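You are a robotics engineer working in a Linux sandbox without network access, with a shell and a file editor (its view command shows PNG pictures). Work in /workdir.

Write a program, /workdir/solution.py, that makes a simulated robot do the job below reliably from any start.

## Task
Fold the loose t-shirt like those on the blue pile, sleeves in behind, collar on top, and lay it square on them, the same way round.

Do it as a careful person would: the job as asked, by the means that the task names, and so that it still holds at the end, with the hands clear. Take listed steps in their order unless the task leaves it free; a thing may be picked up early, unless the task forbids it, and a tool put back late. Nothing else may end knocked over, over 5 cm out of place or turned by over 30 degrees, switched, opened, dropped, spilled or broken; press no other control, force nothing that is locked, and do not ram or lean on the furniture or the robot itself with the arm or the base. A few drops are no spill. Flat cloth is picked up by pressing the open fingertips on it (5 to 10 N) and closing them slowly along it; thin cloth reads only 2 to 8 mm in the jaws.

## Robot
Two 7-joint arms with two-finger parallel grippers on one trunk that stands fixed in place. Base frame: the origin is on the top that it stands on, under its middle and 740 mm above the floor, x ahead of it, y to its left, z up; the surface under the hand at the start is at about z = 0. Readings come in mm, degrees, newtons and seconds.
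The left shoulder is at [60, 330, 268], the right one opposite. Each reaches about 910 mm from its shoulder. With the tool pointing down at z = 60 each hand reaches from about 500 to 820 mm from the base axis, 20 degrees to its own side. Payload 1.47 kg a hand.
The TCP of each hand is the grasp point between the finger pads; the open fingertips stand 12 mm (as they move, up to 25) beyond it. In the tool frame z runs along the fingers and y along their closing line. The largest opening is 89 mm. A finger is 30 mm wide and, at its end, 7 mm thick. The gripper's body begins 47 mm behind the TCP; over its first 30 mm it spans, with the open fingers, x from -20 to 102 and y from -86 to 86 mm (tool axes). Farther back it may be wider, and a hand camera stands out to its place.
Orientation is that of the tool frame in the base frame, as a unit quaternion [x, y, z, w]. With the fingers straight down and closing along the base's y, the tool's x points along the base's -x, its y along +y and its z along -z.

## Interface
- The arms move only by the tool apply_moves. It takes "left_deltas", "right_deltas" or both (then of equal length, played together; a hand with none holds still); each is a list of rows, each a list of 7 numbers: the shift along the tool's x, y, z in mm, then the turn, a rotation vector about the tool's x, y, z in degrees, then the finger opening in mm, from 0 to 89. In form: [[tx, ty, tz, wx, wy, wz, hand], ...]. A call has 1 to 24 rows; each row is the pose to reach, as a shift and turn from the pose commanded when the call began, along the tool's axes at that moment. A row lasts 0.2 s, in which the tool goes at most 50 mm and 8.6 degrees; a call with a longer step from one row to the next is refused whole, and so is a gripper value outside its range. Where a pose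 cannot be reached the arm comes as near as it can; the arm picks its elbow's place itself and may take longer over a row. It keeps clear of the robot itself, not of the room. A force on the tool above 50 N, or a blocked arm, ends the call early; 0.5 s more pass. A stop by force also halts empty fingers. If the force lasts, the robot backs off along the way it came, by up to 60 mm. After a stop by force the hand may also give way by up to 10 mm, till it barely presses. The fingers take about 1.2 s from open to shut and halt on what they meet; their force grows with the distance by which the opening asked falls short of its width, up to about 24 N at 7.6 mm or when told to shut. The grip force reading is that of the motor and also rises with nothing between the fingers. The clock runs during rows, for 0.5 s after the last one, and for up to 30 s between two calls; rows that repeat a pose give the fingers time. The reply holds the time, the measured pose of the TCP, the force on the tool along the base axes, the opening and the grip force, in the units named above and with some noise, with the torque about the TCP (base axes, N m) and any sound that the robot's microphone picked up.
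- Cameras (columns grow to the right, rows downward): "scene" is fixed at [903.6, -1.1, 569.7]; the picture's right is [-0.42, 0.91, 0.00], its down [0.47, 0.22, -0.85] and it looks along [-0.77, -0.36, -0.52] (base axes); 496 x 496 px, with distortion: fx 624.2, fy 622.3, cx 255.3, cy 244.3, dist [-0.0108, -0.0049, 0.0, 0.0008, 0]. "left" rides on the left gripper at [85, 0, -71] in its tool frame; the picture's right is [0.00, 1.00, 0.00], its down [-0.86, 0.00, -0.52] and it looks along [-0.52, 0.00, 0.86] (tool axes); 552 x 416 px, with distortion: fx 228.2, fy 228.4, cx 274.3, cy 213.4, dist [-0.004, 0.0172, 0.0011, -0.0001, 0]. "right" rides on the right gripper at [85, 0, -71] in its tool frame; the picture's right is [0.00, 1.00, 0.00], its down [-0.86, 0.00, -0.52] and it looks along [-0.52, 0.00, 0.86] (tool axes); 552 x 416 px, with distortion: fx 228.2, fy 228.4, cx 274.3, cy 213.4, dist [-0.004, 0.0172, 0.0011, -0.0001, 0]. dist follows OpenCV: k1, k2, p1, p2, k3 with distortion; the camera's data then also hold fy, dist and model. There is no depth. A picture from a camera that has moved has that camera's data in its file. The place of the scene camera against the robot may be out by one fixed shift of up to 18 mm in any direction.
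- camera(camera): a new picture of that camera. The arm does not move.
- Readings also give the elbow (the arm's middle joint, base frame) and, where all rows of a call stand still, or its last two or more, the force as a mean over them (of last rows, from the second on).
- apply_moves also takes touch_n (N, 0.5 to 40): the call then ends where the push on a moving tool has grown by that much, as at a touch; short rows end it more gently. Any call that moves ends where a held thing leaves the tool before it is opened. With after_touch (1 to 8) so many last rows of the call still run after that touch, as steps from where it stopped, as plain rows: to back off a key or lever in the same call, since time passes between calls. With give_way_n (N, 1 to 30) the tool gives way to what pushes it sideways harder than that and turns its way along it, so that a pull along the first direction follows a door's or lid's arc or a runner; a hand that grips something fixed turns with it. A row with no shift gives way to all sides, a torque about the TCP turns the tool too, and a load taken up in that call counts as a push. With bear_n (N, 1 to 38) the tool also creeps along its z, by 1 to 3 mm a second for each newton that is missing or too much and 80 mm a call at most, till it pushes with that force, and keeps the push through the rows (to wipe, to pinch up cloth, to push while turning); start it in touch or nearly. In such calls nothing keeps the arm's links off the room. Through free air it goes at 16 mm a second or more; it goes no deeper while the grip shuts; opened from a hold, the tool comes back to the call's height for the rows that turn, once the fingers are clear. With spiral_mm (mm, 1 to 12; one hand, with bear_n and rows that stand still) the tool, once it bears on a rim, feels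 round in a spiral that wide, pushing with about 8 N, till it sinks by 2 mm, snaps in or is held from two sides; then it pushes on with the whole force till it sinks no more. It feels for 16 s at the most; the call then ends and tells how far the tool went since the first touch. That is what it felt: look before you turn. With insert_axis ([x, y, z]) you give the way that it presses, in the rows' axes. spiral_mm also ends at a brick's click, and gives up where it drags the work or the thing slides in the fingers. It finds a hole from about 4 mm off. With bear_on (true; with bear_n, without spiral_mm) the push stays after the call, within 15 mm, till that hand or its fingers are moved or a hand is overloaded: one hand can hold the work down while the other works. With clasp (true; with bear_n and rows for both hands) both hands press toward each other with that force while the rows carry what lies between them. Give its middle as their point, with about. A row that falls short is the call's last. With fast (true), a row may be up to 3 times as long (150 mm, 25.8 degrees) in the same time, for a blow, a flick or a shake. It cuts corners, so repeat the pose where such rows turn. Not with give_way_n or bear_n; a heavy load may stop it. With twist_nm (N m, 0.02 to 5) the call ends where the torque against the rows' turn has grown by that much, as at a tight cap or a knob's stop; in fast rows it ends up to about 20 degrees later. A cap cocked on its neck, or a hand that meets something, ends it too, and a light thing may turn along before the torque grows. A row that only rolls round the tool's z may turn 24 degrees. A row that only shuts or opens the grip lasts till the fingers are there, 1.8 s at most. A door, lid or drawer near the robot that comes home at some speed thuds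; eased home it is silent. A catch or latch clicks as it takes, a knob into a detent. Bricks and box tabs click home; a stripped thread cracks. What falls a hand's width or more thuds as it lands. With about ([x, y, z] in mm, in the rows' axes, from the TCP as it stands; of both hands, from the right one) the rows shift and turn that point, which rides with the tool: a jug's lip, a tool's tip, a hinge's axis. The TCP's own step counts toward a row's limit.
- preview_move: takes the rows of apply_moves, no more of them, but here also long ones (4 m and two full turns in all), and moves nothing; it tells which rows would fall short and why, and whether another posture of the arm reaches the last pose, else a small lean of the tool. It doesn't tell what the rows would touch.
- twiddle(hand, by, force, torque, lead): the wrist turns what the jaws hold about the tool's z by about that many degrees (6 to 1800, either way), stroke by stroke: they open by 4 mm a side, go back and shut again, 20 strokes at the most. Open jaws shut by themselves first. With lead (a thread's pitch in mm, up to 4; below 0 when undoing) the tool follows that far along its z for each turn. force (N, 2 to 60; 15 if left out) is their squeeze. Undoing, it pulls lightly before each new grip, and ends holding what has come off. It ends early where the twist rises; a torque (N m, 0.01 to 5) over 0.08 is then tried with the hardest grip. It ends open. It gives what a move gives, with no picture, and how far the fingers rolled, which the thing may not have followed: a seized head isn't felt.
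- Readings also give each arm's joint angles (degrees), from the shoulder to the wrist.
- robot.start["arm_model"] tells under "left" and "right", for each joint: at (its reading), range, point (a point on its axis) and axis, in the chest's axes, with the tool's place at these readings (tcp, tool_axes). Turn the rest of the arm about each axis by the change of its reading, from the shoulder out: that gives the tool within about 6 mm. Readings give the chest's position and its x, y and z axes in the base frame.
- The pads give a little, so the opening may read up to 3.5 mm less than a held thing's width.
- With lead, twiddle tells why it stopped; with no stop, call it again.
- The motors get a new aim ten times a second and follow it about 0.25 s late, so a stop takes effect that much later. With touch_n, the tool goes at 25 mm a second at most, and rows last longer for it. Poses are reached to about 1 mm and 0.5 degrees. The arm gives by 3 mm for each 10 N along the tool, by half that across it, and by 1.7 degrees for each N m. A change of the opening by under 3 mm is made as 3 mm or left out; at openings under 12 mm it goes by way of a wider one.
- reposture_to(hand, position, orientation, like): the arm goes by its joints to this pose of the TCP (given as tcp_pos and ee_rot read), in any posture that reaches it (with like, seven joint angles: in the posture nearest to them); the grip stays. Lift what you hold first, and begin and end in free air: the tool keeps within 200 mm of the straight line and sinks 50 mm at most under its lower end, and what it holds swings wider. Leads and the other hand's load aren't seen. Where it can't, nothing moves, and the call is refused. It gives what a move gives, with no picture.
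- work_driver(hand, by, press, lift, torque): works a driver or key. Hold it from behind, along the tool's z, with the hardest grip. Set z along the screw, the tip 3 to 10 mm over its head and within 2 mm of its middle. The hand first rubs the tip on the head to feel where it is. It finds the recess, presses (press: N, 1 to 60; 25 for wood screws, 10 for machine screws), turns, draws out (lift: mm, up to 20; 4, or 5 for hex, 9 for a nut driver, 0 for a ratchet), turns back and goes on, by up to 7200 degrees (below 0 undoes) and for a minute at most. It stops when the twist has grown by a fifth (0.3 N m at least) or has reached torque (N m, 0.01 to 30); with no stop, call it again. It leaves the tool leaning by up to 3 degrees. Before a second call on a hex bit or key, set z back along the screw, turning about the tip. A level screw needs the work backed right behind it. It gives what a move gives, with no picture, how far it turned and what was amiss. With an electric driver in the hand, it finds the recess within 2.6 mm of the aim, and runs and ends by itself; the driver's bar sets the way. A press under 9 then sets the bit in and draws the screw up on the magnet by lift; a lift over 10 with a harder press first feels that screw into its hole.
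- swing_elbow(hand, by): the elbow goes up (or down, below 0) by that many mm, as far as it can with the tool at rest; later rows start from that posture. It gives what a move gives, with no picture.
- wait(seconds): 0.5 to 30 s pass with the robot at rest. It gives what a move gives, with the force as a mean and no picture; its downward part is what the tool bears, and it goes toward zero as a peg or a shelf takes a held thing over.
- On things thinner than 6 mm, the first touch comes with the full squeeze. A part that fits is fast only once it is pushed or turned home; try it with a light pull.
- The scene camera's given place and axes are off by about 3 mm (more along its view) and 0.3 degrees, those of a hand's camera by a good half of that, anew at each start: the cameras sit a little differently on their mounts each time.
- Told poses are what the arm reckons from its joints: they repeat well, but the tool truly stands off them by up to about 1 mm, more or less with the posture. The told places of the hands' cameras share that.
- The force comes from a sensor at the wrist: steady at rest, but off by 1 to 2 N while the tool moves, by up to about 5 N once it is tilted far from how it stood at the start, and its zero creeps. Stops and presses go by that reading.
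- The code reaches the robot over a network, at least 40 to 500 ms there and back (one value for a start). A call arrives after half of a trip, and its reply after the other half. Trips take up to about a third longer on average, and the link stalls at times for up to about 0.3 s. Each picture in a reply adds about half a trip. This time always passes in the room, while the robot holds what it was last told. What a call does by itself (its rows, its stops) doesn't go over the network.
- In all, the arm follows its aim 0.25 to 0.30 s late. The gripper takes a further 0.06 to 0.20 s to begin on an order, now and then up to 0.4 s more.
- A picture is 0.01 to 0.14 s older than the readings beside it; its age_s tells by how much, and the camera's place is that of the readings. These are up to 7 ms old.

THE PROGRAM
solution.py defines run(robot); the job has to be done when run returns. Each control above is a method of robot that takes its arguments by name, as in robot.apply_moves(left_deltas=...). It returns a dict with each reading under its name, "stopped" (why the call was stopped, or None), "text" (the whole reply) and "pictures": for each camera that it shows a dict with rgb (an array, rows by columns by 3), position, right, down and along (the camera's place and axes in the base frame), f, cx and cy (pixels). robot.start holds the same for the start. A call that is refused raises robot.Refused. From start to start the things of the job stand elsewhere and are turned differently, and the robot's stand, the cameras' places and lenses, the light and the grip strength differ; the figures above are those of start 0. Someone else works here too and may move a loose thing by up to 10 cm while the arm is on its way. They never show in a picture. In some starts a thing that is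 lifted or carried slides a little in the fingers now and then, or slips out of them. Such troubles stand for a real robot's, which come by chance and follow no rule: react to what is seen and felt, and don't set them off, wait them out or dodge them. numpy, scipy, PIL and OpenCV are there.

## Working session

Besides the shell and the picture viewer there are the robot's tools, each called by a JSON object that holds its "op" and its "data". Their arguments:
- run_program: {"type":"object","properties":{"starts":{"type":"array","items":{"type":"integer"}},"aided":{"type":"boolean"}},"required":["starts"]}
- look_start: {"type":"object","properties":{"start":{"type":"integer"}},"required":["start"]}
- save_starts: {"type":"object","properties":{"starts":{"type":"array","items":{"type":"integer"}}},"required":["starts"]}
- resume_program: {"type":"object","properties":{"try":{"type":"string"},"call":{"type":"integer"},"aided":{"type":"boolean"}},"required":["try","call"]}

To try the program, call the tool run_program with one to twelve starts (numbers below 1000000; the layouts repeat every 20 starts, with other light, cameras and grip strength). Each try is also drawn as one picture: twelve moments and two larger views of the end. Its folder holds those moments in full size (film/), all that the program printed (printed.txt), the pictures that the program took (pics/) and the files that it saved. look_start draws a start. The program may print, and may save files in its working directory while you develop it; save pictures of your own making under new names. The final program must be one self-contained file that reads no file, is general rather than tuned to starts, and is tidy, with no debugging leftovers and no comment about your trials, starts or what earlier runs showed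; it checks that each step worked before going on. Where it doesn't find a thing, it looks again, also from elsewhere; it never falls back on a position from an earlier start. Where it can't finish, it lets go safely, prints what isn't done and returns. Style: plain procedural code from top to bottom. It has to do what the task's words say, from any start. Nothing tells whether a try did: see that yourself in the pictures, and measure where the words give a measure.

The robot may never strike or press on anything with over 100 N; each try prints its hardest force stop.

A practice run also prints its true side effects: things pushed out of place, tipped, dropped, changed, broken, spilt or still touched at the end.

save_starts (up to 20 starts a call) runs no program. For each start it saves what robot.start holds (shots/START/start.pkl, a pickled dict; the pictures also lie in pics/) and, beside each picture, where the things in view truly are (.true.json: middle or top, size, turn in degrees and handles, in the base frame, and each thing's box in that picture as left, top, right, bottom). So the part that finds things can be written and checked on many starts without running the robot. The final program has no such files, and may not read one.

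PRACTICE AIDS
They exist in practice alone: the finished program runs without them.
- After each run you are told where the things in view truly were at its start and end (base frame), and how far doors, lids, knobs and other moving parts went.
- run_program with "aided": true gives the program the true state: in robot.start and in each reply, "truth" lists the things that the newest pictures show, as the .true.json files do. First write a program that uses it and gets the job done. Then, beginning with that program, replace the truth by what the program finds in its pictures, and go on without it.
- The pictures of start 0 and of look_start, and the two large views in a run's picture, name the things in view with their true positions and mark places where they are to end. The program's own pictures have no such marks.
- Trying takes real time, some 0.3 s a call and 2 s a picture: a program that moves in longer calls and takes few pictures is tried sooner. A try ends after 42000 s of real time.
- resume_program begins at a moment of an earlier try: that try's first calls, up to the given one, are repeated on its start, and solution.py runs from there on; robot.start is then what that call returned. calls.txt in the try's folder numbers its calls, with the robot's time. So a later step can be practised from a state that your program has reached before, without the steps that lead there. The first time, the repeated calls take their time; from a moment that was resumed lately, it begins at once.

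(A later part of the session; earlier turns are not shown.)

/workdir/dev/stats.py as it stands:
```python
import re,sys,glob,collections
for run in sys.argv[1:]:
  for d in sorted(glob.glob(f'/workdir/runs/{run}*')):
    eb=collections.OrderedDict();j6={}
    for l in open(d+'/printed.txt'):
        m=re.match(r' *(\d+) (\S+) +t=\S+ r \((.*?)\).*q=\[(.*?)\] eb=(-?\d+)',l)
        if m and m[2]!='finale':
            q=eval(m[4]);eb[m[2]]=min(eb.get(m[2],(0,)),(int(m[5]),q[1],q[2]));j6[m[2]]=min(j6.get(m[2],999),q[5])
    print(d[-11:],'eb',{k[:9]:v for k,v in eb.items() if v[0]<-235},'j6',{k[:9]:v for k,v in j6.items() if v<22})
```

{"op": "run_program", "data": {"starts": [21,25,36,42,39,32], "aided": true}}

```text
start 21: the program ran to its end; ended at 354 s after 139 calls; force stops 0; side effects: none; picture: runs/022_start21/film.png
truly, at the start (base frame, mm): blue t-shirt middle [471.0, -428.0, 2.0], its own corners (two of the hem, then the upper outer ends) [[373.0, -696.0, 2.0], [185.0, -421.0, 2.0], [423.0, -155.0, 3.0], [707.0, -571.0, 3.0]], the middle of its top edge [638.0, -313.0, 2.0], 100% lying open; folded blue t-shirt middle [211.0, -67.0, 31.0], turned 113.0 degrees; folded blue t-shirt middle [202.0, -66.0, 10.0], turned 110.0 degrees
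truly, at the end (base frame, mm): blue t-shirt middle [216.0, -70.0, 55.0], its own corners (two of the hem, then the upper outer ends) [[160.0, -162.0, 46.0], [122.0, -57.0, 53.0], [172.0, -104.0, 50.0], [173.0, -57.0, 58.0]], the middle of its top edge [104.0, -117.0, 32.0], 29% lying open
the tool changed by as much 
122 pinch         t=312.5 l (446,170,7.5) Fz=6.7 w=7.6 gf=22.0 q=[48, 53, 17, 72, -27, 63, 34] eb=249  
123 lift_packet   t=317.1 l (440,213,264.6) Fz=0.2 w=7.3 gf=20.0 q=[29, 27, 28, 75, -10, 72, 18] eb=300  
123 lift_packet   t=317.1 r (579,228,269.0) Fz=-0.9 w=8.2 gf=27.9 q=[7, 23, -3, 74, 8, 98, 43] eb=-63  
124 check_pile    t=320.2 l (217,343,268.6) Fz=-0.1 w=7.3 gf=19.9 q=[10, -16, 19, 123, 15, 71, -44] eb=242  
124 check_pile    t=320.2 r (347,290,269.7) Fz=-0.6 w=7.9 gf=28.1 q=[23, 4, 5, 102, 16, 78, 91] eb=-123  
## packet (194.9,108.1) hd=23.5 177x221 fill=0.93 top=31.0 edge=45.2,328.1 true pile (196.6,101.8) hd=23.0
126 bring_over_pi t=324.7 l (92,33,259.0) Fz=-0.3 w=6.9 gf=19.8 q=[25, -25, 23, 144, 63, 86, -41] eb=228  
126 bring_over_pi t=324.7 r (224,-15,259.6) Fz=-0.7 w=7.6 gf=26.7 q=[23, -13, 7, 132, 20, 115, 93] eb=-202  
127 lay_on_pile   t=330.3 l (155,202,50.5) Fz=0.2 w=6.9 gf=18.9 q=[14, 20, 14, 134, 45, 69, -70] eb=342  
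127 lay_on_pile   t=330.3 r (285,155,51.5) Fz=2.3 w=7.6 gf=26.6 q=[24, 38, 7, 101, 15, 96, 90] eb=19  
128 let_go        t=333.6 r (307,181,160.4) Fz=-0.1 w=29.7 gf=0.1 q=[23, 7, 6, 116, 16, 84, 89] eb=-107  
128 let_go        t=333.6 l (161,236,162.0) Fz=-0.1 w=30.0 gf=0.1 q=[16, -14, 17, 140, 34, 67, -51] eb=251  
129 take_posture  t=335.7 l (64,488,320.2) Fz=0.3 w=30.0 gf=0.0 q=[6, -28, 0, 124, 0, 84, -40] eb=216  
130 take_posture  t=337.5 l (64,488,319.9) Fz=0.4 w=88.4 gf=0.1 q=[6, -28, 0, 124, 0, 84, -40] eb=217  
SAVED lay_on_pile call 130 t 337.5
131 take_posture  t=339.8 r (170,264,289.9) Fz=-0.5 w=29.7 gf=0.1 q=[77, 15, -12, 84, -12, 99, 110] eb=-80  
132 take_posture  t=341.6 r (171,263,289.7) Fz=-0.8 w=88.4 gf=0.0 q=[76, 15, -12, 84, -12, 99, 109] eb=-80  
134 take_posture  t=344.1 r (171,148,289.8) Fz=-0.3 w=88.4 gf=0.1 q=[56, -7, 15, 110, -11, 96, 116] eb=-179  
## packet (197.2,102.7) hd=23.2 184x213 fill=0.94 top=63.0 edge=45.2,328.1 true pile (196.6,103.2) hd=23.0
Done: the shirt lies folded on the pile, at most 11 mm over its edges.
SAVED inspect_pile call 135 t 344.1
136 finale        t=348.5 r (361,46,72.1) Fz=-0.3 w=88.4 gf=0.0 q=[47, -20, -56, 160, 25, 55, 44] eb=-260  
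## TRUE  top 77.0 c [(5, 2, 55)] corners [(98, 90, 55), (-86, 94, 57), (-83, -107, 43), (106, -82, 44)] own [(68, -85, 46), (-43, -79, 53), (19, -52, 50), (-24, -32, 58)] neck [(5, -119, 32)]
138 finale        t=353.1 r (599,100,301.6) Fz=-0.8 w=88.4 gf=0.1 q=[36, -11, -35, 110, -6, 79, 69] eb=-209

start 25: the program ran to its end; ended at 284 s after 139 calls; force stops 0; side effects: none; picture: runs/022_start25/film.png
truly, at the start (base frame, mm): blue t-shirt middle [449.0, -402.0, 2.0], its own corners (two of the hem, then the upper outer ends) [[387.0, -680.0, 2.0], [165.0, -432.0, 2.0], [366.0, -137.0, 3.0], [703.0, -513.0, 3.0]], the middle of its top edge [600.0, -266.0, 2.0], 100% lying open; folded blue t-shirt middle [208.0, -56.0, 31.0], turned 141.0 degrees; folded blue t-shirt middle [196.0, -63.0, 10.0], turned 138.0 degrees
truly, at the end (base frame, mm): blue t-shirt middle [217.0, -56.0, 54.0], its own corners (two of the hem, then the upper outer ends) [[202.0, -158.0, 53.0], [115.0, -82.0, 53.0], [216.0, -112.0, 48.0], [170.0, -62.0, 51.0]], the middle of its top edge [142.0, -153.0, 40.0], 31% lying open
and): the force on the tool changed by as much 
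122 pinch         t=252.2 l (427,153,6.2) Fz=7.3 w=6.8 gf=13.0 q=[48, 48, 17, 82, -29, 58, 31] eb=249  
123 lift_packet   t=256.4 l (428,192,268.2) Fz=0.7 w=6.4 gf=12.7 q=[30, 26, 29, 77, -9, 73, 11] eb=297  
123 lift_packet   t=256.4 r (577,189,272.9) Fz=-0.2 w=7.2 gf=25.9 q=[9, 15, -9, 85, 10, 94, 46] eb=-93  
124 check_pile    t=259.6 l (85,327,272.7) Fz=0.4 w=6.4 gf=12.4 q=[16, -47, 9, 145, 14, 76, -18] eb=182  
124 check_pile    t=259.6 r (235,346,276.5) Fz=0.1 w=7.2 gf=25.1 q=[34, 18, 10, 82, 12, 87, 80] eb=-49  
## packet (187.5,115.7) hd=52.0 175x219 fill=0.93 top=34.0 edge=45.3,329.1 true pile (186.7,107.5) hd=51.0
126 bring_over_pi t=262.8 l (127,-4,264.1) Fz=0.8 w=6.4 gf=11.7 q=[42, -39, 23, 155, 81, 56, -20] eb=247  
126 bring_over_pi t=262.8 r (274,19,264.6) Fz=0.1 w=7.2 gf=24.6 q=[32, 1, 9, 116, 3, 121, 78] eb=-134  
127 lay_on_pile   t=267.8 l (99,177,53.4) Fz=1.0 w=6.4 gf=11.5 q=[23, -3, 4, 164, 75, 58, -75] eb=286  
127 lay_on_pile   t=267.8 r (245,200,54.6) Fz=1.9 w=7.2 gf=24.8 q=[38, 51, 9, 78, 2, 109, 84] eb=68  
128 let_go        t=270.5 r (252,234,164.6) Fz=0.2 w=30.4 gf=0.1 q=[34, 20, 10, 97, 6, 92, 79] eb=-41  
128 let_go        t=270.5 l (88,209,166.2) Fz=1.0 w=30.4 gf=0.0 q=[18, -49, 17, 165, 47, 65, -27] eb=177  
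129 take_posture  t=272.2 l (63,488,320.1) Fz=0.7 w=30.4 gf=0.1 q=[5, -28, 0, 124, 0, 84, -40] eb=216  
130 take_posture  t=273.5 l (64,488,319.8) Fz=0.6 w=88.8 gf=0.0 q=[5, -28, 0, 124, 0, 84, -40] eb=217  
SAVED lay_on_pile call 130 t 273.5
131 take_posture  t=275.1 r (162,269,290.2) Fz=0.4 w=30.4 gf=0.0 q=[76, 16, -11, 82, -12, 100, 110] eb=-72  
132 take_posture  t=276.4 r (163,269,290.2) Fz=0.4 w=88.8 gf=0.0 q=[76, 17, -11, 81, -12, 100, 110] eb=-71  
134 take_posture  t=277.7 r (163,153,289.8) Fz=0.2 w=88.8 gf=0.0 q=[55, -5, 16, 108, -11, 97, 117] eb=-171  
## packet (192.4,105.2) hd=53.0 192x219 fill=0.94 top=60.0 edge=45.3,329.1 true pile (186.7,107.5) hd=51.0
Done: the shirt lies folded on the pile, at most 18 mm over its edges.
SAVED inspect_pile call 135 t 277.7
136 finale        t=280.8 r (359,140,71.5) Fz=0.2 w=88.8 gf=0.1 q=[27, 12, -18, 131, 35, 73, 26] eb=-89  
## TRUE  top 76.0 c [(7, 6, 54)] corners [(106, -88, 37), (106, 99, 60), (-92, 85, 48), (-80, -112, 48)] own [(60, -83, 53), (-56, -79, 53), (41, -38, 48), (-26, -29, 51)] neck [(10, -117, 40)]
138 finale        t=283.6 r (601,100,299.5) Fz=0.3 w=88.8 gf=0.0 q=[26, -9, -27, 110, -4, 79, 38] eb=-199

start 36: the program ran to its end; ended at 306 s after 131 calls; force stops 0; side effects: none; picture: runs/022_start36/film.png
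truly, at the start (base frame, mm): blue t-shirt middle [474.0, -410.0, 2.0], its own corners (two of the hem, then the upper outer ends) [[516.0, -692.0, 2.0], [220.0, -540.0, 2.0], [302.0, -192.0, 3.0], [751.0, -424.0, 3.0]], the middle of its top edge [567.0, -230.0, 2.0], 100% lying open; folded blue t-shirt middle [221.0, -50.0, 31.0], turned 147.0 degrees; folded blue t-shirt middle [212.0, -60.0, 10.0], turned 144.0 degrees
truly, at the end (base frame, mm): blue t-shirt middle [226.0, -43.0, 56.0], its own corners (two of the hem, then the upper outer ends) [[228.0, -129.0, 48.0], [134.0, -72.0, 46.0], [215.0, -81.0, 47.0], [184.0, -73.0, 53.0]], the middle of its top edge [156.0, -150.0, 35.0], 31% lying open
nd): the force on the tool changed by as much 
114 pinch         t=267.3 l (422,157,7.8) Fz=6.3 w=9.3 gf=22.6 q=[47, 47, 18, 82, -29, 58, 31] eb=250  
115 lift_packet   t=271.8 l (423,190,269.8) Fz=-0.1 w=8.3 gf=21.0 q=[29, 24, 30, 79, -9, 72, 13] eb=295  
115 lift_packet   t=271.8 r (576,190,274.5) Fz=-0.2 w=7.0 gf=20.3 q=[9, 15, -8, 85, 10, 95, 45] eb=-93  
116 check_pile    t=275.5 l (65,327,274.0) Fz=0.3 w=8.3 gf=20.5 q=[15, -52, 9, 147, 13, 79, -13] eb=171  
116 check_pile    t=275.5 r (216,363,275.5) Fz=0.1 w=7.0 gf=20.4 q=[36, 24, 11, 73, 10, 91, 78] eb=-23  
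## packet (190.7,126.1) hd=57.3 177x222 fill=0.93 top=33.0 edge=44.9,331.0 true pile (191.6,120.9) hd=57.0
118 bring_over_pi t=279.8 l (143,1,266.1) Fz=0.2 w=8.0 gf=19.9 q=[42, -40, 26, 156, 85, 50, -16] eb=244  
118 bring_over_pi t=279.8 r (291,40,265.8) Fz=-0.1 w=6.7 gf=19.8 q=[34, 5, 9, 111, -1, 122, 73] eb=-114  
119 lay_on_pile   t=285.0 l (95,179,53.8) Fz=1.7 w=8.0 gf=20.0 q=[22, -4, 4, 165, 75, 58, -69] eb=285  
119 lay_on_pile   t=285.0 r (243,219,53.1) Fz=2.2 w=6.7 gf=19.8 q=[40, 57, 9, 67, 1, 115, 79] eb=84  
120 let_go        t=288.3 r (251,254,162.0) Fz=0.1 w=30.1 gf=0.1 q=[33, 27, 11, 89, 7, 96, 73] eb=-13  
120 let_go        t=288.3 l (86,211,165.7) Fz=0.0 w=30.1 gf=0.1 q=[18, -46, 17, 163, 44, 67, -20] eb=183  
121 take_posture  t=290.4 l (64,489,319.7) Fz=0.3 w=30.1 gf=0.0 q=[6, -28, 0, 124, 0, 84, -40] eb=217  
122 take_posture  t=292.0 l (64,487,320.7) Fz=0.1 w=89.0 gf=0.0 q=[6, -29, 0, 125, 0, 84, -39] eb=216  
SAVED lay_on_pile call 122 t 292.0
123 take_posture  t=293.9 r (167,281,290.3) Fz=0.8 w=30.1 gf=0.1 q=[76, 19, -13, 79, -11, 101, 108] eb=-63  
124 take_posture  t=295.6 r (167,281,289.8) Fz=0.5 w=89.0 gf=0.1 q=[76, 19, -13, 79, -11, 101, 108] eb=-63  
126 take_posture  t=297.9 r (168,166,290.0) Fz=0.5 w=89.0 gf=0.1 q=[66, -4, 4, 106, -12, 97, 116] eb=-160  
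## packet (193.8,119.6) hd=57.6 192x222 fill=0.93 top=63.0 edge=44.9,331.0 true pile (191.6,122.3) hd=58.0
Done: the shirt lies folded on the pile, at most 16 mm over its edges.
SAVED inspect_pile call 127 t 297.9
128 finale        t=301.8 r (361,170,72.5) Fz=0.0 w=89.0 gf=0.1 q=[36, 19, -24, 122, 36, 78, 23] eb=-54  
## TRUE  top 85.0 c [(0, 7, 56)] corners [(95, -99, 38), (104, 96, 56), (-97, 89, 69), (-82, -112, 40)] own [(47, -65, 48), (-62, -66, 46), (11, -31, 47), (-20, -40, 53)] neck [(-2, -121, 35)]
130 finale        t=305.4 r (601,100,300.1) Fz=0.7 w=89.0 gf=0.0 q=[31, -10, -32, 110, -5, 79, 33] eb=-202

start 42: the program ran to its end; ended at 287 s after 139 calls; force stops 0; side effects: none; picture: runs/022_start42/film.png
truly, at the start (base frame, mm): blue t-shirt middle [500.0, -374.0, 2.0], its own corners (two of the hem, then the upper outer ends) [[481.0, -659.0, 2.0], [224.0, -447.0, 2.0], [379.0, -125.0, 3.0], [768.0, -447.0, 3.0]], the middle of its top edge [630.0, -218.0, 2.0], 100% lying open; folded blue t-shirt middle [199.0, -75.0, 31.0], turned 157.0 degrees; folded blue t-shirt middle [188.0, -82.0, 10.0], turned 154.0 degrees
truly, at the end (base frame, mm): blue t-shirt middle [211.0, -67.0, 57.0], its own corners (two of the hem, then the upper outer ends) [[209.0, -146.0, 49.0], [113.0, -79.0, 50.0], [223.0, -132.0, 62.0], [169.0, -89.0, 70.0]], the middle of its top edge [170.0, -189.0, 37.0], 30% lying open
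rce on the tool changed by as much 
122 pinch         t=252.2 l (427,146,6.9) Fz=6.7 w=7.1 gf=12.1 q=[48, 48, 17, 82, -29, 57, 30] eb=245  
123 lift_packet   t=256.4 l (428,189,266.9) Fz=-1.1 w=7.1 gf=11.0 q=[30, 26, 29, 77, -9, 72, 11] eb=295  
123 lift_packet   t=256.4 r (573,184,271.2) Fz=-0.6 w=8.2 gf=26.6 q=[7, 14, -6, 88, 10, 94, 47] eb=-100  
124 check_pile    t=260.8 l (38,274,273.3) Fz=-1.1 w=6.8 gf=11.0 q=[22, -60, 12, 149, 15, 85, 5] eb=176  
124 check_pile    t=260.8 r (173,331,272.8) Fz=-0.5 w=7.5 gf=25.9 q=[36, 21, 16, 79, 10, 90, 73] eb=-39  
## packet (189.6,95.5) hd=67.2 175x218 fill=0.93 top=33.0 edge=45.0,329.2 true pile (193.7,87.7) hd=67.0
126 bring_over_pi t=265.1 l (167,-33,261.6) Fz=-2.7 w=6.8 gf=10.6 q=[41, -36, 38, 152, 95, 36, -12] eb=233  
126 bring_over_pi t=265.1 r (299,28,262.1) Fz=-0.5 w=7.5 gf=24.6 q=[34, 2, 14, 115, -7, 120, 67] eb=-129  
127 lay_on_pile   t=270.1 l (91,130,53.0) Fz=-2.1 w=6.8 gf=11.0 q=[20, -4, 17, 166, 84, 57, -57] eb=273  
127 lay_on_pile   t=270.1 r (224,193,55.1) Fz=4.8 w=7.5 gf=25.9 q=[38, 58, 14, 70, 2, 117, 73] eb=84  
128 let_go        t=273.0 r (234,230,157.6) Fz=-0.4 w=29.6 gf=0.0 q=[28, 30, 16, 88, 10, 101, 64] eb=-3  
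128 let_go        t=273.0 l (84,164,164.4) Fz=-1.9 w=30.3 gf=0.1 q=[18, -42, 25, 159, 49, 70, -5] eb=185  
129 take_posture  t=274.8 l (64,488,320.3) Fz=-0.9 w=30.3 gf=0.0 q=[5, -28, 0, 124, 0, 84, -40] eb=217  
130 take_posture  t=276.1 l (64,488,320.1) Fz=-1.1 w=88.7 gf=0.1 q=[6, -29, 0, 125, 0, 84, -40] eb=216  
SAVED lay_on_pile call 130 t 276.1
131 take_posture  t=277.8 r (168,250,290.0) Fz=-0.2 w=29.6 gf=0.1 q=[77, 12, -11, 88, -12, 99, 110] eb=-91  
132 take_posture  t=279.2 r (168,250,289.8) Fz=-0.2 w=88.4 gf=0.1 q=[77, 12, -11, 88, -12, 99, 111] eb=-90  
134 take_posture  t=280.6 r (168,135,289.8) Fz=0.1 w=88.4 gf=0.1 q=[57, -9, 15, 112, -10, 97, 116] eb=-189  
## packet (197.5,89.3) hd=71.0 182x219 fill=0.92 top=68.0 edge=45.0,329.2 true pile (192.3,90.5) hd=67.0
Done: the shirt lies folded on the pile, at most 17 mm over its edges.
SAVED inspect_pile call 135 t 280.6
136 finale        t=283.9 r (352,168,72.3) Fz=-0.2 w=88.4 gf=0.0 q=[28, 20, -13, 119, 29, 80, 22] eb=-52  
## TRUE  top 81.0 c [(8, 9, 57)] corners [(87, -99, 31), (102, 97, 51), (-85, 92, 60), (-81, -111, 48)] own [(37, -65, 49), (-77, -40, 50), (45, -46, 62), (-22, -28, 70)] neck [(18, -119, 37)]
138 finale        t=287.1 r (600,101,299.9) Fz=-0.2 w=88.4 gf=0.0 q=[22, -9, -22, 110, -4, 78, 22] eb=-197

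start 39: the program ran to its end; ended at 285 s after 139 calls; force stops 0; side effects: none; picture: runs/022_start39/film.png
truly, at the start (base frame, mm): blue t-shirt middle [449.0, -438.0, 2.0], its own corners (two of the hem, then the upper outer ends) [[360.0, -710.0, 2.0], [163.0, -441.0, 2.0], [391.0, -167.0, 3.0], [690.0, -574.0, 3.0]], the middle of its top edge [612.0, -318.0, 2.0], 100% lying open; folded blue t-shirt middle [181.0, -130.0, 31.0], turned 130.0 degrees; folded blue t-shirt middle [164.0, -127.0, 10.0], turned 128.0 degrees
truly, at the end (base frame, mm): blue t-shirt middle [196.0, -124.0, 56.0], its own corners (two of the hem, then the upper outer ends) [[159.0, -214.0, 55.0], [81.0, -133.0, 48.0], [184.0, -162.0, 49.0], [154.0, -132.0, 56.0]], the middle of its top edge [107.0, -204.0, 43.0], 28% lying open
rce on the tool changed by as much 
122 pinch         t=253.0 l (435,160,7.9) Fz=6.8 w=8.4 gf=12.3 q=[48, 49, 17, 79, -28, 59, 30] eb=248  
123 lift_packet   t=256.4 l (434,199,263.5) Fz=-0.7 w=8.0 gf=10.8 q=[30, 27, 28, 76, -9, 73, 12] eb=297  
123 lift_packet   t=256.4 r (573,197,268.3) Fz=-1.2 w=8.0 gf=27.0 q=[10, 16, -8, 85, 10, 94, 46] eb=-89  
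124 check_pile    t=259.1 l (168,276,269.5) Fz=-0.6 w=8.0 gf=10.7 q=[19, -31, 18, 135, 17, 70, -20] eb=214  
124 check_pile    t=259.1 r (306,267,270.0) Fz=-0.8 w=8.0 gf=27.0 q=[27, 2, 6, 104, 15, 82, 79] eb=-132  
## packet (217.1,46.1) hd=41.0 175x220 fill=0.93 top=30.0 edge=44.9,331.3 true pile (219.9,36.1) hd=40.0
126 bring_over_pi t=262.4 l (144,-58,258.8) Fz=-0.2 w=7.6 gf=10.6 q=[42, -22, 27, 144, 79, 57, -27] eb=247  
126 bring_over_pi t=262.4 r (281,-64,260.0) Fz=-1.1 w=7.6 gf=26.0 q=[25, -15, 6, 134, 6, 119, 77] eb=-214  
127 lay_on_pile   t=268.2 l (151,124,49.7) Fz=1.6 w=7.6 gf=10.5 q=[27, 8, 13, 150, 74, 56, -71] eb=294  
127 lay_on_pile   t=268.2 r (289,119,51.2) Fz=3.3 w=8.0 gf=26.0 q=[31, 36, 6, 104, 5, 97, 82] eb=18  
128 let_go        t=271.0 r (302,151,160.4) Fz=-0.3 w=30.0 gf=0.1 q=[28, 5, 6, 118, 9, 86, 78] eb=-115  
128 let_go        t=271.0 l (146,157,161.9) Fz=-0.1 w=29.6 gf=0.0 q=[26, -28, 21, 154, 48, 55, -30] eb=227  
129 take_posture  t=272.8 l (63,488,320.1) Fz=0.0 w=29.6 gf=0.0 q=[5, -29, 0, 125, 0, 84, -40] eb=216  
130 take_posture  t=274.1 l (64,487,320.1) Fz=0.0 w=88.8 gf=0.0 q=[5, -28, 0, 124, 0, 84, -40] eb=216  
SAVED lay_on_pile call 130 t 274.1
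131 take_posture  t=275.7 r (195,201,290.9) Fz=-0.2 w=30.0 gf=0.0 q=[45, 1, 21, 101, -14, 97, 112] eb=-138  
132 take_posture  t=277.1 r (195,201,289.0) Fz=-1.0 w=88.4 gf=0.2 q=[45, 1, 21, 102, -14, 96, 112] eb=-138  
134 take_posture  t=278.5 r (195,86,289.9) Fz=-0.6 w=88.4 gf=0.0 q=[54, -21, 16, 122, -8, 97, 113] eb=-248  
## packet (223.4,44.1) hd=44.0 182x214 fill=0.93 top=63.0 edge=44.9,331.3 true pile (219.9,38.9) hd=41.0
Done: the shirt lies folded on the pile, at most 15 mm over its edges.
SAVED inspect_pile call 135 t 278.5
136 finale        t=281.9 r (395,36,71.9) Fz=-0.6 w=88.4 gf=0.0 q=[41, 0, -49, 146, 28, 71, 23] eb=-156  
## TRUE  top 77.0 c [(6, 12, 56)] corners [(99, -73, 47), (99, 100, 56), (-95, 95, 58), (-90, -96, 49)] own [(49, -75, 55), (-63, -80, 48), (26, -22, 49), (-16, -25, 56)] neck [(7, -107, 43)]
138 finale        t=284.4 r (600,100,299.5) Fz=-0.4 w=88.4 gf=0.1 q=[38, -11, -37, 110, -6, 79, 52] eb=-208

start 32: the program ran to its end; ended at 315 s after 151 calls; force stops 0; side effects: none; picture: runs/022_start32/film.png
truly, at the start (base frame, mm): blue t-shirt middle [469.0, -439.0, 2.0], its own corners (two of the hem, then the upper outer ends) [[390.0, -713.0, 2.0], [184.0, -452.0, 2.0], [402.0, -170.0, 3.0], [715.0, -566.0, 3.0]], the middle of its top edge [628.0, -313.0, 2.0], 100% lying open; folded blue t-shirt middle [244.0, -24.0, 31.0], turned 142.0 degrees; folded blue t-shirt middle [233.0, -33.0, 10.0], turned 140.0 degrees
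truly, at the end (base frame, mm): blue t-shirt middle [251.0, -17.0, 55.0], its own corners (two of the hem, then the upper outer ends) [[221.0, -100.0, 52.0], [152.0, -35.0, 52.0], [253.0, -83.0, 55.0], [213.0, -24.0, 66.0]], the middle of its top edge [183.0, -117.0, 43.0], 29% lying open
the force on the tool changed by as much 
134 pinch         t=280.5 l (422,173,7.0) Fz=7.5 w=8.3 gf=20.8 q=[46, 46, 16, 86, -29, 55, 26] eb=255  
135 lift_packet   t=284.0 l (425,210,268.6) Fz=-0.3 w=8.3 gf=20.4 q=[28, 25, 29, 78, -7, 73, 6] eb=301  
135 lift_packet   t=284.0 r (568,197,272.6) Fz=-0.7 w=9.7 gf=18.2 q=[10, 14, -8, 87, 11, 93, 50] eb=-96  
136 check_pile    t=287.5 l (87,374,273.3) Fz=-0.3 w=7.9 gf=19.7 q=[11, -43, 6, 142, 12, 75, -24] eb=181  
136 check_pile    t=287.5 r (229,393,274.2) Fz=-0.6 w=9.4 gf=17.9 q=[37, 31, 9, 64, 10, 93, 82] eb=4  
## packet (189.0,161.5) hd=52.9 177x221 fill=0.93 top=31.0 edge=45.0,329.4 true pile (189.5,155.6) hd=52.0
138 bring_over_pi t=291.1 l (137,41,262.7) Fz=-0.3 w=7.9 gf=19.8 q=[34, -42, 24, 153, 69, 61, -13] eb=224  
138 bring_over_pi t=291.1 r (279,67,264.5) Fz=-0.9 w=9.4 gf=17.6 q=[33, 3, 8, 110, 3, 117, 76] eb=-125  
139 lay_on_pile   t=297.0 l (104,222,50.2) Fz=1.2 w=7.9 gf=19.6 q=[19, -8, 6, 164, 68, 53, -68] eb=277  
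139 lay_on_pile   t=297.0 r (244,248,51.2) Fz=3.7 w=9.4 gf=18.0 q=[40, 52, 8, 71, 2, 106, 82] eb=72  
140 let_go        t=299.9 r (252,276,163.6) Fz=-0.9 w=30.2 gf=0.1 q=[35, 25, 9, 90, 6, 91, 78] eb=-20  
140 let_go        t=299.9 l (93,249,165.6) Fz=-0.1 w=29.9 gf=0.0 q=[13, -46, 17, 163, 41, 65, -28] eb=170  
141 take_posture  t=301.6 l (64,488,319.5) Fz=-0.1 w=29.9 gf=0.0 q=[5, -28, 0, 124, 0, 84, -40] eb=216  
142 take_posture  t=303.0 l (64,487,319.9) Fz=0.2 w=88.9 gf=0.1 q=[5, -28, 0, 124, 0, 84, -39] eb=216  
SAVED lay_on_pile call 142 t 303.0
143 take_posture  t=304.7 r (167,316,290.2) Fz=-0.4 w=30.2 gf=0.1 q=[75, 27, -15, 67, -9, 104, 105] eb=-28  
144 take_posture  t=306.1 r (166,316,290.1) Fz=-0.4 w=88.9 gf=0.1 q=[75, 27, -15, 67, -9, 104, 105] eb=-30  
146 take_posture  t=307.9 r (166,201,290.0) Fz=0.1 w=88.9 gf=0.0 q=[81, 3, -12, 99, -12, 97, 114] eb=-131  
## packet (193.5,156.5) hd=51.6 191x220 fill=0.94 top=61.0 edge=45.0,329.4 true pile (188.8,157.7) hd=52.0
Done: the shirt lies folded on the pile, at most 10 mm over its edges.
SAVED inspect_pile call 147 t 307.9
148 finale        t=311.3 r (364,191,73.0) Fz=-0.8 w=88.9 gf=0.1 q=[41, 22, -30, 120, 41, 79, 25] eb=-43  
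## TRUE  top 78.0 c [(2, 8, 55)] corners [(97, -94, 36), (93, 100, 59), (-94, 86, 55), (-89, -108, 47)] own [(29, -76, 52), (-65, -68, 52), (44, -43, 55), (-24, -21, 66)] neck [(10, -113, 43)]
150 finale        t=314.5 r (600,101,300.1) Fz=-0.1 w=88.9 gf=0.0 q=[42, -11, -40, 110, -8, 79, 40] eb=-211
```

```bash
cd /workdir; for s in 21 25 36 42 39 32; do echo == $s; grep -E "^## o|Looking|poor|REFUSED" runs/022_start$s/printed.txt | cut -c1-175 | tail -n +3; done; python3 dev/stats.py 022; python3 dev/w.py 022_21:pR-2 022_25:pR-2 022_36:pR-2 022_42:pR-2 022_39:pR-2 022_32:pR-2 cols=3
```

```text
== 21
## o=(597,-198) hd=35.2 fit=0.6 v=-3..442 top=25.0 15:-162/86 65:-162/91 115:-163/100 165:-163/115 215:-163/129 265:-214/206 315:-246/236 365:-214/177 415:-113/99
## o=(597,-199) hd=35.1 fit=0.4 v=-2..442 top=26.0 15:-162/86 65:-162/92 115:-163/99 165:-163/99 215:-163/96 265:-214/91 315:-246/82 365:-214/95 415:-113/75
## o=(654,-178) hd=37.3 fit=2.0 v=-2..437 top=27.0 15:-163/82 65:-163/90 115:-161/99 165:-159/101 215:-158/99 265:-218/93 315:-253/84 365:-195/94 415:-97/73
## o=(656,-179) hd=37.6 fit=0.5 v=-2..437 top=27.0 15:-94/83 65:-104/90 115:-117/99 165:-130/100 215:-148/99 265:-218/93 315:-252/83 365:-199/94 415:-100/73
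## o=(655,-179) hd=37.3 fit=0.5 v=-2..438 top=43.0 15:-93/83 65:-103/90 115:-108/98 165:-102/101 215:-100/98 265:-95/93 315:-95/84 365:-94/95 415:-86/73
## o=(658,-175) hd=36.5 fit=0.9 v=-2..439 top=36.0 15:-94/86 65:-102/91 115:-109/98 165:-105/101 215:-102/99 265:-99/92 315:-96/85 365:-95/98 415:-87/73
## o=(484,-97) hd=42.6 fit=0.8 v=-1..427 top=36.0 15:-95/85 65:-104/92 115:-110/100 165:-105/103 215:-102/100 265:-98/93 315:-97/85 365:-96/97 415:-86/70
## o=(533,-92) hd=50.5 fit=3.7 v=244..429 top=40.0 265:-99/102 315:-97/99 365:-96/95 415:-98/78
## o=(544,-92) hd=51.6 fit=1.0 v=241..431 top=31.0 265:-96/102 315:-98/97 365:-96/95 415:-98/72
== 25
## o=(594,-196) hd=42.3 fit=0.6 v=-3..444 top=25.0 15:-162/89 65:-163/93 115:-163/101 165:-163/116 215:-164/130 265:-214/208 315:-246/239 365:-217/182 415:-118/103
## o=(594,-196) hd=42.1 fit=0.5 v=-2..444 top=28.0 15:-162/88 65:-162/93 115:-163/99 165:-163/101 215:-164/101 265:-216/96 315:-246/88 365:-218/92 415:-117/84
## o=(670,-173) hd=44.6 fit=1.6 v=-2..440 top=26.0 15:-165/84 65:-164/91 115:-163/99 165:-160/103 215:-159/104 265:-218/98 315:-253/88 365:-201/91 415:-104/83
## o=(673,-174) hd=45.1 fit=0.6 v=-3..440 top=28.0 15:-89/85 65:-99/91 115:-110/98 165:-125/103 215:-148/102 265:-215/97 315:-251/88 365:-202/92 415:-108/85
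## o=(673,-173) hd=44.9 fit=0.4 v=-3..440 top=35.0 15:-88/85 65:-97/91 115:-101/99 165:-95/103 215:-94/102 265:-93/98 315:-94/88 365:-93/92 415:-90/85
## o=(674,-171) hd=44.2 fit=1.2 v=-3..441 top=29.0 15:-89/87 65:-96/92 115:-103/100 165:-102/102 215:-98/103 265:-96/98 315:-96/90 365:-93/95 415:-90/81
## o=(488,-99) hd=43.6 fit=0.8 v=-2..430 top=29.0 15:-90/86 65:-98/93 115:-105/101 165:-103/104 215:-98/105 265:-96/99 315:-95/90 365:-94/95 415:-90/80
## o=(491,-98) hd=44.0 fit=1.1 v=214..428 top=36.0 215:-27/60 265:-107/98 315:-101/95 365:-94/94 415:-90/82
## o=(510,-95) hd=46.5 fit=1.2 v=215..426 top=32.0 215:-16/54 265:-106/97 315:-101/95 365:-95/96 415:-91/85
== 36
## o=(700,-175) hd=62.8 fit=0.5 v=-3..447 top=24.0 15:-163/92 65:-164/99 115:-164/106 165:-165/114 215:-165/133 265:-216/207 315:-247/244 365:-220/188 415:-123/111
## o=(700,-175) hd=62.7 fit=0.3 v=-2..446 top=27.0 15:-164/91 65:-164/98 115:-164/104 165:-164/105 215:-165/101 265:-216/98 315:-247/94 365:-221/90 415:-122/87
## o=(700,-176) hd=62.9 fit=0.6 v=-3..444 top=28.0 15:-84/90 65:-94/97 115:-104/104 165:-124/105 215:-137/103 265:-210/99 315:-244/95 365:-190/90 415:-112/86
## o=(701,-177) hd=63.0 fit=0.5 v=-3..444 top=34.0 15:-85/90 65:-94/98 115:-102/104 165:-106/106 215:-105/103 265:-101/100 315:-94/95 365:-103/90 415:-84/86
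## o=(707,-171) hd=62.0 fit=0.8 v=-1..443 top=33.0 15:-87/91 65:-93/99 115:-102/103 165:-107/106 215:-105/104 265:-101/100 315:-96/96 365:-103/91 415:-83/85
## o=(484,-100) hd=43.1 fit=1.0 v=0..429 top=33.0 15:-88/91 65:-94/99 115:-104/104 165:-110/108 215:-107/105 265:-101/100 315:-96/96 365:-103/91 415:-81/80
## o=(477,-99) hd=41.8 fit=1.9 v=214..429 top=40.0 215:-72/45 265:-103/106 315:-98/102 365:-100/97 415:-87/81
## o=(491,-98) hd=43.5 fit=0.9 v=214..427 top=34.0 215:-83/48 265:-102/105 315:-97/100 365:-99/98 415:-90/86
== 42
## o=(643,-141) hd=50.8 fit=0.5 v=0..443 top=26.0 15:-161/88 65:-162/89 115:-163/97 165:-163/112 215:-163/128 265:-214/208 315:-245/235 365:-215/176 415:-115/99
## o=(643,-142) hd=50.7 fit=0.4 v=1..443 top=30.0 15:-160/88 65:-162/90 115:-163/95 165:-163/97 215:-163/93 265:-214/88 315:-246/81 365:-215/95 415:-114/75
## o=(668,-134) hd=51.9 fit=1.6 v=-0..438 top=26.0 15:-163/85 65:-162/89 115:-160/96 165:-159/98 215:-159/96 265:-217/90 315:-250/81 365:-202/93 415:-102/74
## o=(671,-134) hd=52.3 fit=0.6 v=-0..439 top=26.0 15:-75/86 65:-89/90 115:-104/97 165:-123/97 215:-141/95 265:-213/89 315:-250/81 365:-197/93 415:-103/74
## o=(671,-134) hd=52.4 fit=0.4 v=-0..439 top=29.0 15:-76/86 65:-90/89 115:-104/96 165:-99/98 215:-98/95 265:-96/90 315:-95/82 365:-94/94 415:-90/73
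## o=(673,-131) hd=51.6 fit=1.0 v=1..439 top=25.0 15:-77/89 65:-89/92 115:-103/99 165:-104/98 215:-102/95 265:-98/89 315:-96/83 365:-94/96 415:-89/74
## o=(490,-99) hd=43.9 fit=0.6 v=3..427 top=25.0 15:-77/89 65:-89/92 115:-104/100 165:-106/99 215:-103/95 265:-98/89 315:-96/84 365:-93/96 415:-88/71
## o=(497,-98) hd=45.0 fit=1.4 v=209..424 top=42.0 215:-101/93 265:-104/94 315:-98/90 365:-94/96 415:-91/74
## o=(506,-96) hd=45.9 fit=1.0 v=210..424 top=34.0 215:-100/86 265:-105/95 315:-98/90 365:-94/96 415:-92/75
== 39
## o=(596,-223) hd=37.4 fit=0.6 v=-3..442 top=26.0 15:-162/80 65:-162/88 115:-163/94 165:-162/111 215:-162/125 265:-212/206 315:-243/231 365:-214/174 415:-112/97
## o=(596,-223) hd=37.2 fit=0.6 v=-3..442 top=32.0 15:-161/81 65:-162/89 115:-162/95 165:-162/97 215:-162/94 265:-213/88 315:-244/81 365:-213/95 415:-113/73
## o=(668,-207) hd=39.1 fit=2.0 v=-3..436 top=30.0 15:-163/78 65:-162/87 115:-159/95 165:-157/98 215:-156/98 265:-216/91 315:-251/82 365:-194/93 415:-95/70
## o=(670,-208) hd=39.4 fit=0.5 v=-3..437 top=30.0 15:-94/79 65:-103/88 115:-115/95 165:-129/98 215:-147/97 265:-215/90 315:-251/83 365:-196/94 415:-96/71
## o=(670,-208) hd=39.5 fit=0.4 v=-4..437 top=30.0 15:-93/79 65:-101/88 115:-105/95 165:-99/98 215:-96/96 265:-93/91 315:-93/82 365:-93/94 415:-89/70
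## o=(672,-205) hd=38.3 fit=1.3 v=-1..435 top=26.0 15:-94/81 65:-101/89 115:-106/96 165:-103/100 215:-100/97 265:-96/91 315:-94/84 365:-94/98 415:-86/69
## o=(485,-98) hd=42.7 fit=0.6 v=-1..427 top=26.0 15:-94/80 65:-103/90 115:-108/98 165:-104/101 215:-99/98 265:-96/91 315:-95/84 365:-94/98 415:-82/68
## o=(496,-96) hd=44.4 fit=1.1 v=215..424 top=36.0 215:-21/31 265:-98/100 315:-96/97 365:-95/98 415:-84/75
## o=(508,-92) hd=46.2 fit=1.2 v=217..421 top=30.0 265:-98/96 315:-95/96 365:-93/98 415:-89/82
== 32
## o=(616,-210) hd=38.5 fit=0.3 v=-2..447 top=31.0 15:-164/99 65:-164/104 115:-164/114 165:-165/123 215:-164/142 265:-214/208 315:-245/237 365:-221/181 415:-124/106
## o=(615,-211) hd=38.4 fit=0.3 v=-1..447 top=28.0 15:-164/98 65:-163/104 115:-164/111 165:-164/109 215:-165/104 265:-213/101 315:-245/97 365:-223/96 415:-124/88
## o=(619,-213) hd=38.7 fit=0.8 v=0..445 top=35.0 15:-162/89 65:-163/87 115:-165/84 165:-165/85 215:-166/95 265:-214/99 315:-244/97 365:-222/99 415:-121/87
## o=(683,-206) hd=44.2 fit=2.2 v=-4..446 top=30.0 15:-77/79 65:-177/85 115:-171/87 165:-166/94 215:-161/101 265:-206/101 315:-239/97 365:-219/96 415:-123/85
## o=(688,-206) hd=45.0 fit=1.1 v=-3..447 top=30.0 15:-90/82 65:-100/86 115:-110/87 165:-129/93 215:-147/99 265:-209/100 315:-241/97 365:-219/97 415:-122/85
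## o=(688,-207) hd=45.0 fit=0.5 v=-4..445 top=33.0 15:-89/81 65:-100/85 115:-103/87 165:-98/92 215:-94/99 265:-94/100 315:-94/97 365:-96/97 415:-96/87
## o=(688,-203) hd=43.8 fit=1.6 v=-2..445 top=24.0 15:-90/81 65:-101/88 115:-107/93 165:-103/98 215:-99/102 265:-97/101 315:-97/99 365:-97/99 415:-96/86
## o=(482,-100) hd=43.0 fit=0.6 v=-1..430 top=23.0 15:-93/81 65:-102/89 115:-108/93 165:-104/98 215:-99/101 265:-97/101 315:-96/99 365:-97/99 415:-96/85
## o=(466,-99) hd=40.5 fit=1.2 v=221..433 top=41.0 265:-101/100 315:-97/99 365:-96/97 415:-94/93
## o=(479,-94) hd=42.0 fit=1.3 v=222..426 top=35.0 265:-100/99 315:-98/99 365:-97/97 415:-93/96
022_start21 eb {} j6 {'pinch': 21, 'fold_edge': 20}
022_start25 eb {'take_post': (-240, -19, -21)} j6 {'pinch': 19, 'fold_edge': 18}
022_start32 eb {} j6 {'pinch': 16, 'fold_edge': 20}
022_start36 eb {'take_post': (-254, -21, -28)} j6 {'pinch': 19, 'fold_edge': 16}
022_start39 eb {'take_post': (-248, -21, 16)} j6 {'pinch': 19, 'fold_edge': 17}
022_start42 eb {} j6 {'pinch': 17, 'fold_edge': 18}
```

View /workdir/dev/v.png

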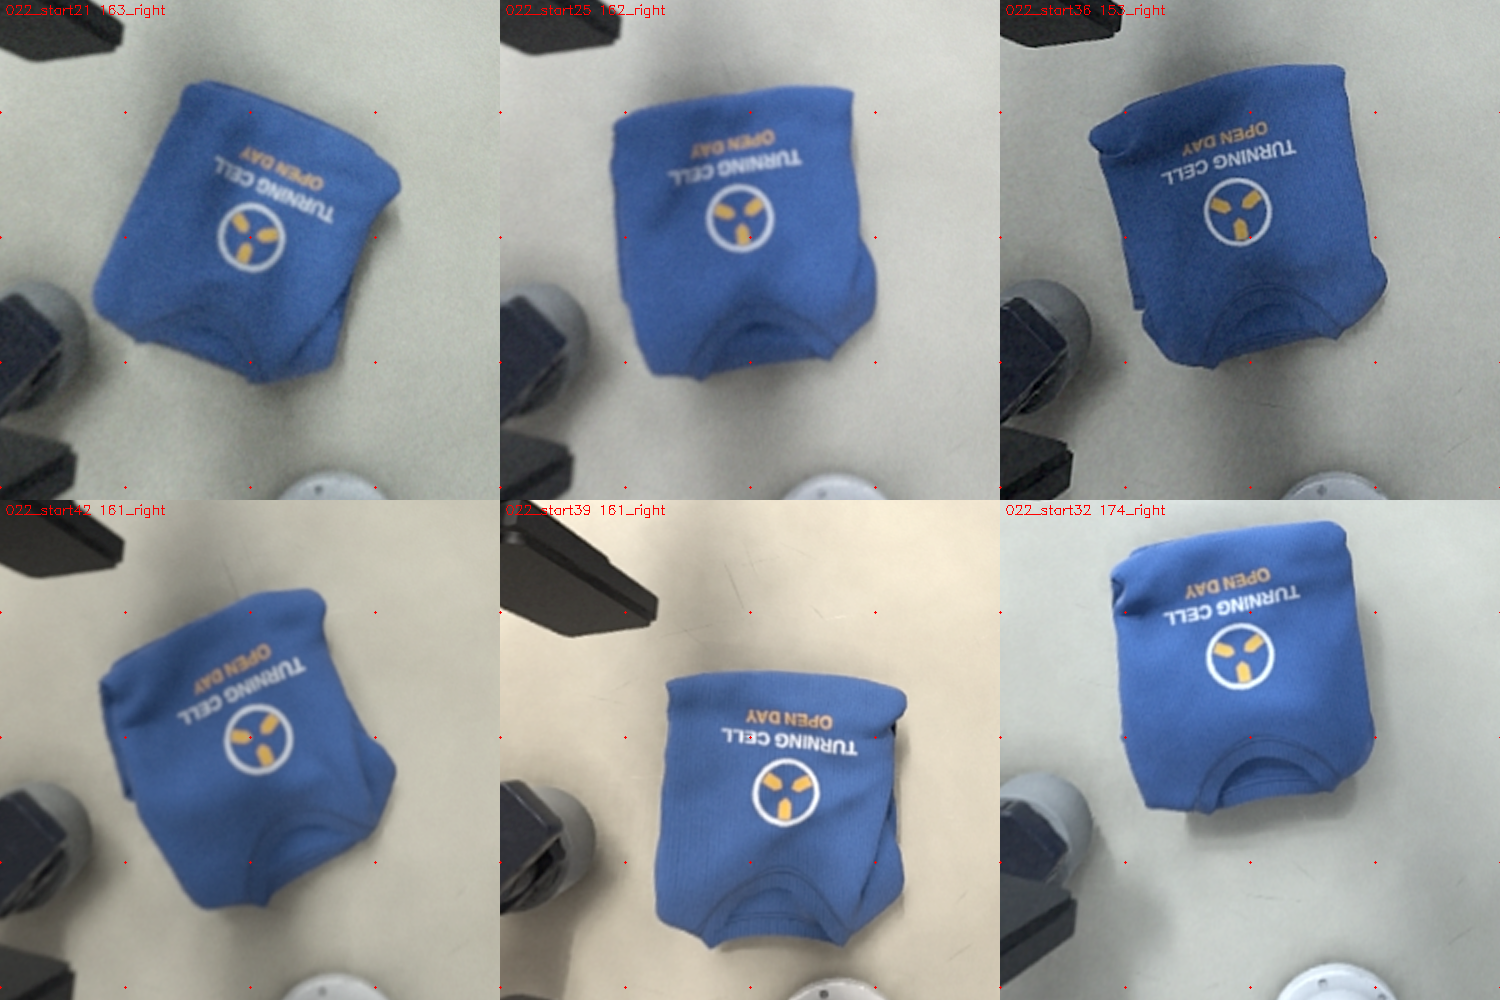

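```bash
cd /workdir; ls runs/019_start42/pics | grep png | head -30 | tr '\n' ' '; python3 dev/w.py 019_21:pR-2 019_36:pR-2 019_42:pR-2 019_32:pR-2 cols=4; cp dev/v.png dev/v1.png; python3 dev/w.py 019_42:zR8 R9 zR10 zR12 R13 zR14 cols=3
```

```text
000_left.png 000_right.png 000_scene.png 005_right.png 007_right.png 009_right.png 012_right.png 014_right.png 016_right.png 019_right.png 028_right.png 029_scene.png 031_right.png 041_right.png 042_scene.png 044_right.png 054_right.png 055_scene.png 057_right.png 067_right.png 068_scene.png 077_right.png 078_scene.png 085_right.png 086_scene.png 089_right.png 096_left.png 106_right.png 107_scene.png 116_right.png 
```

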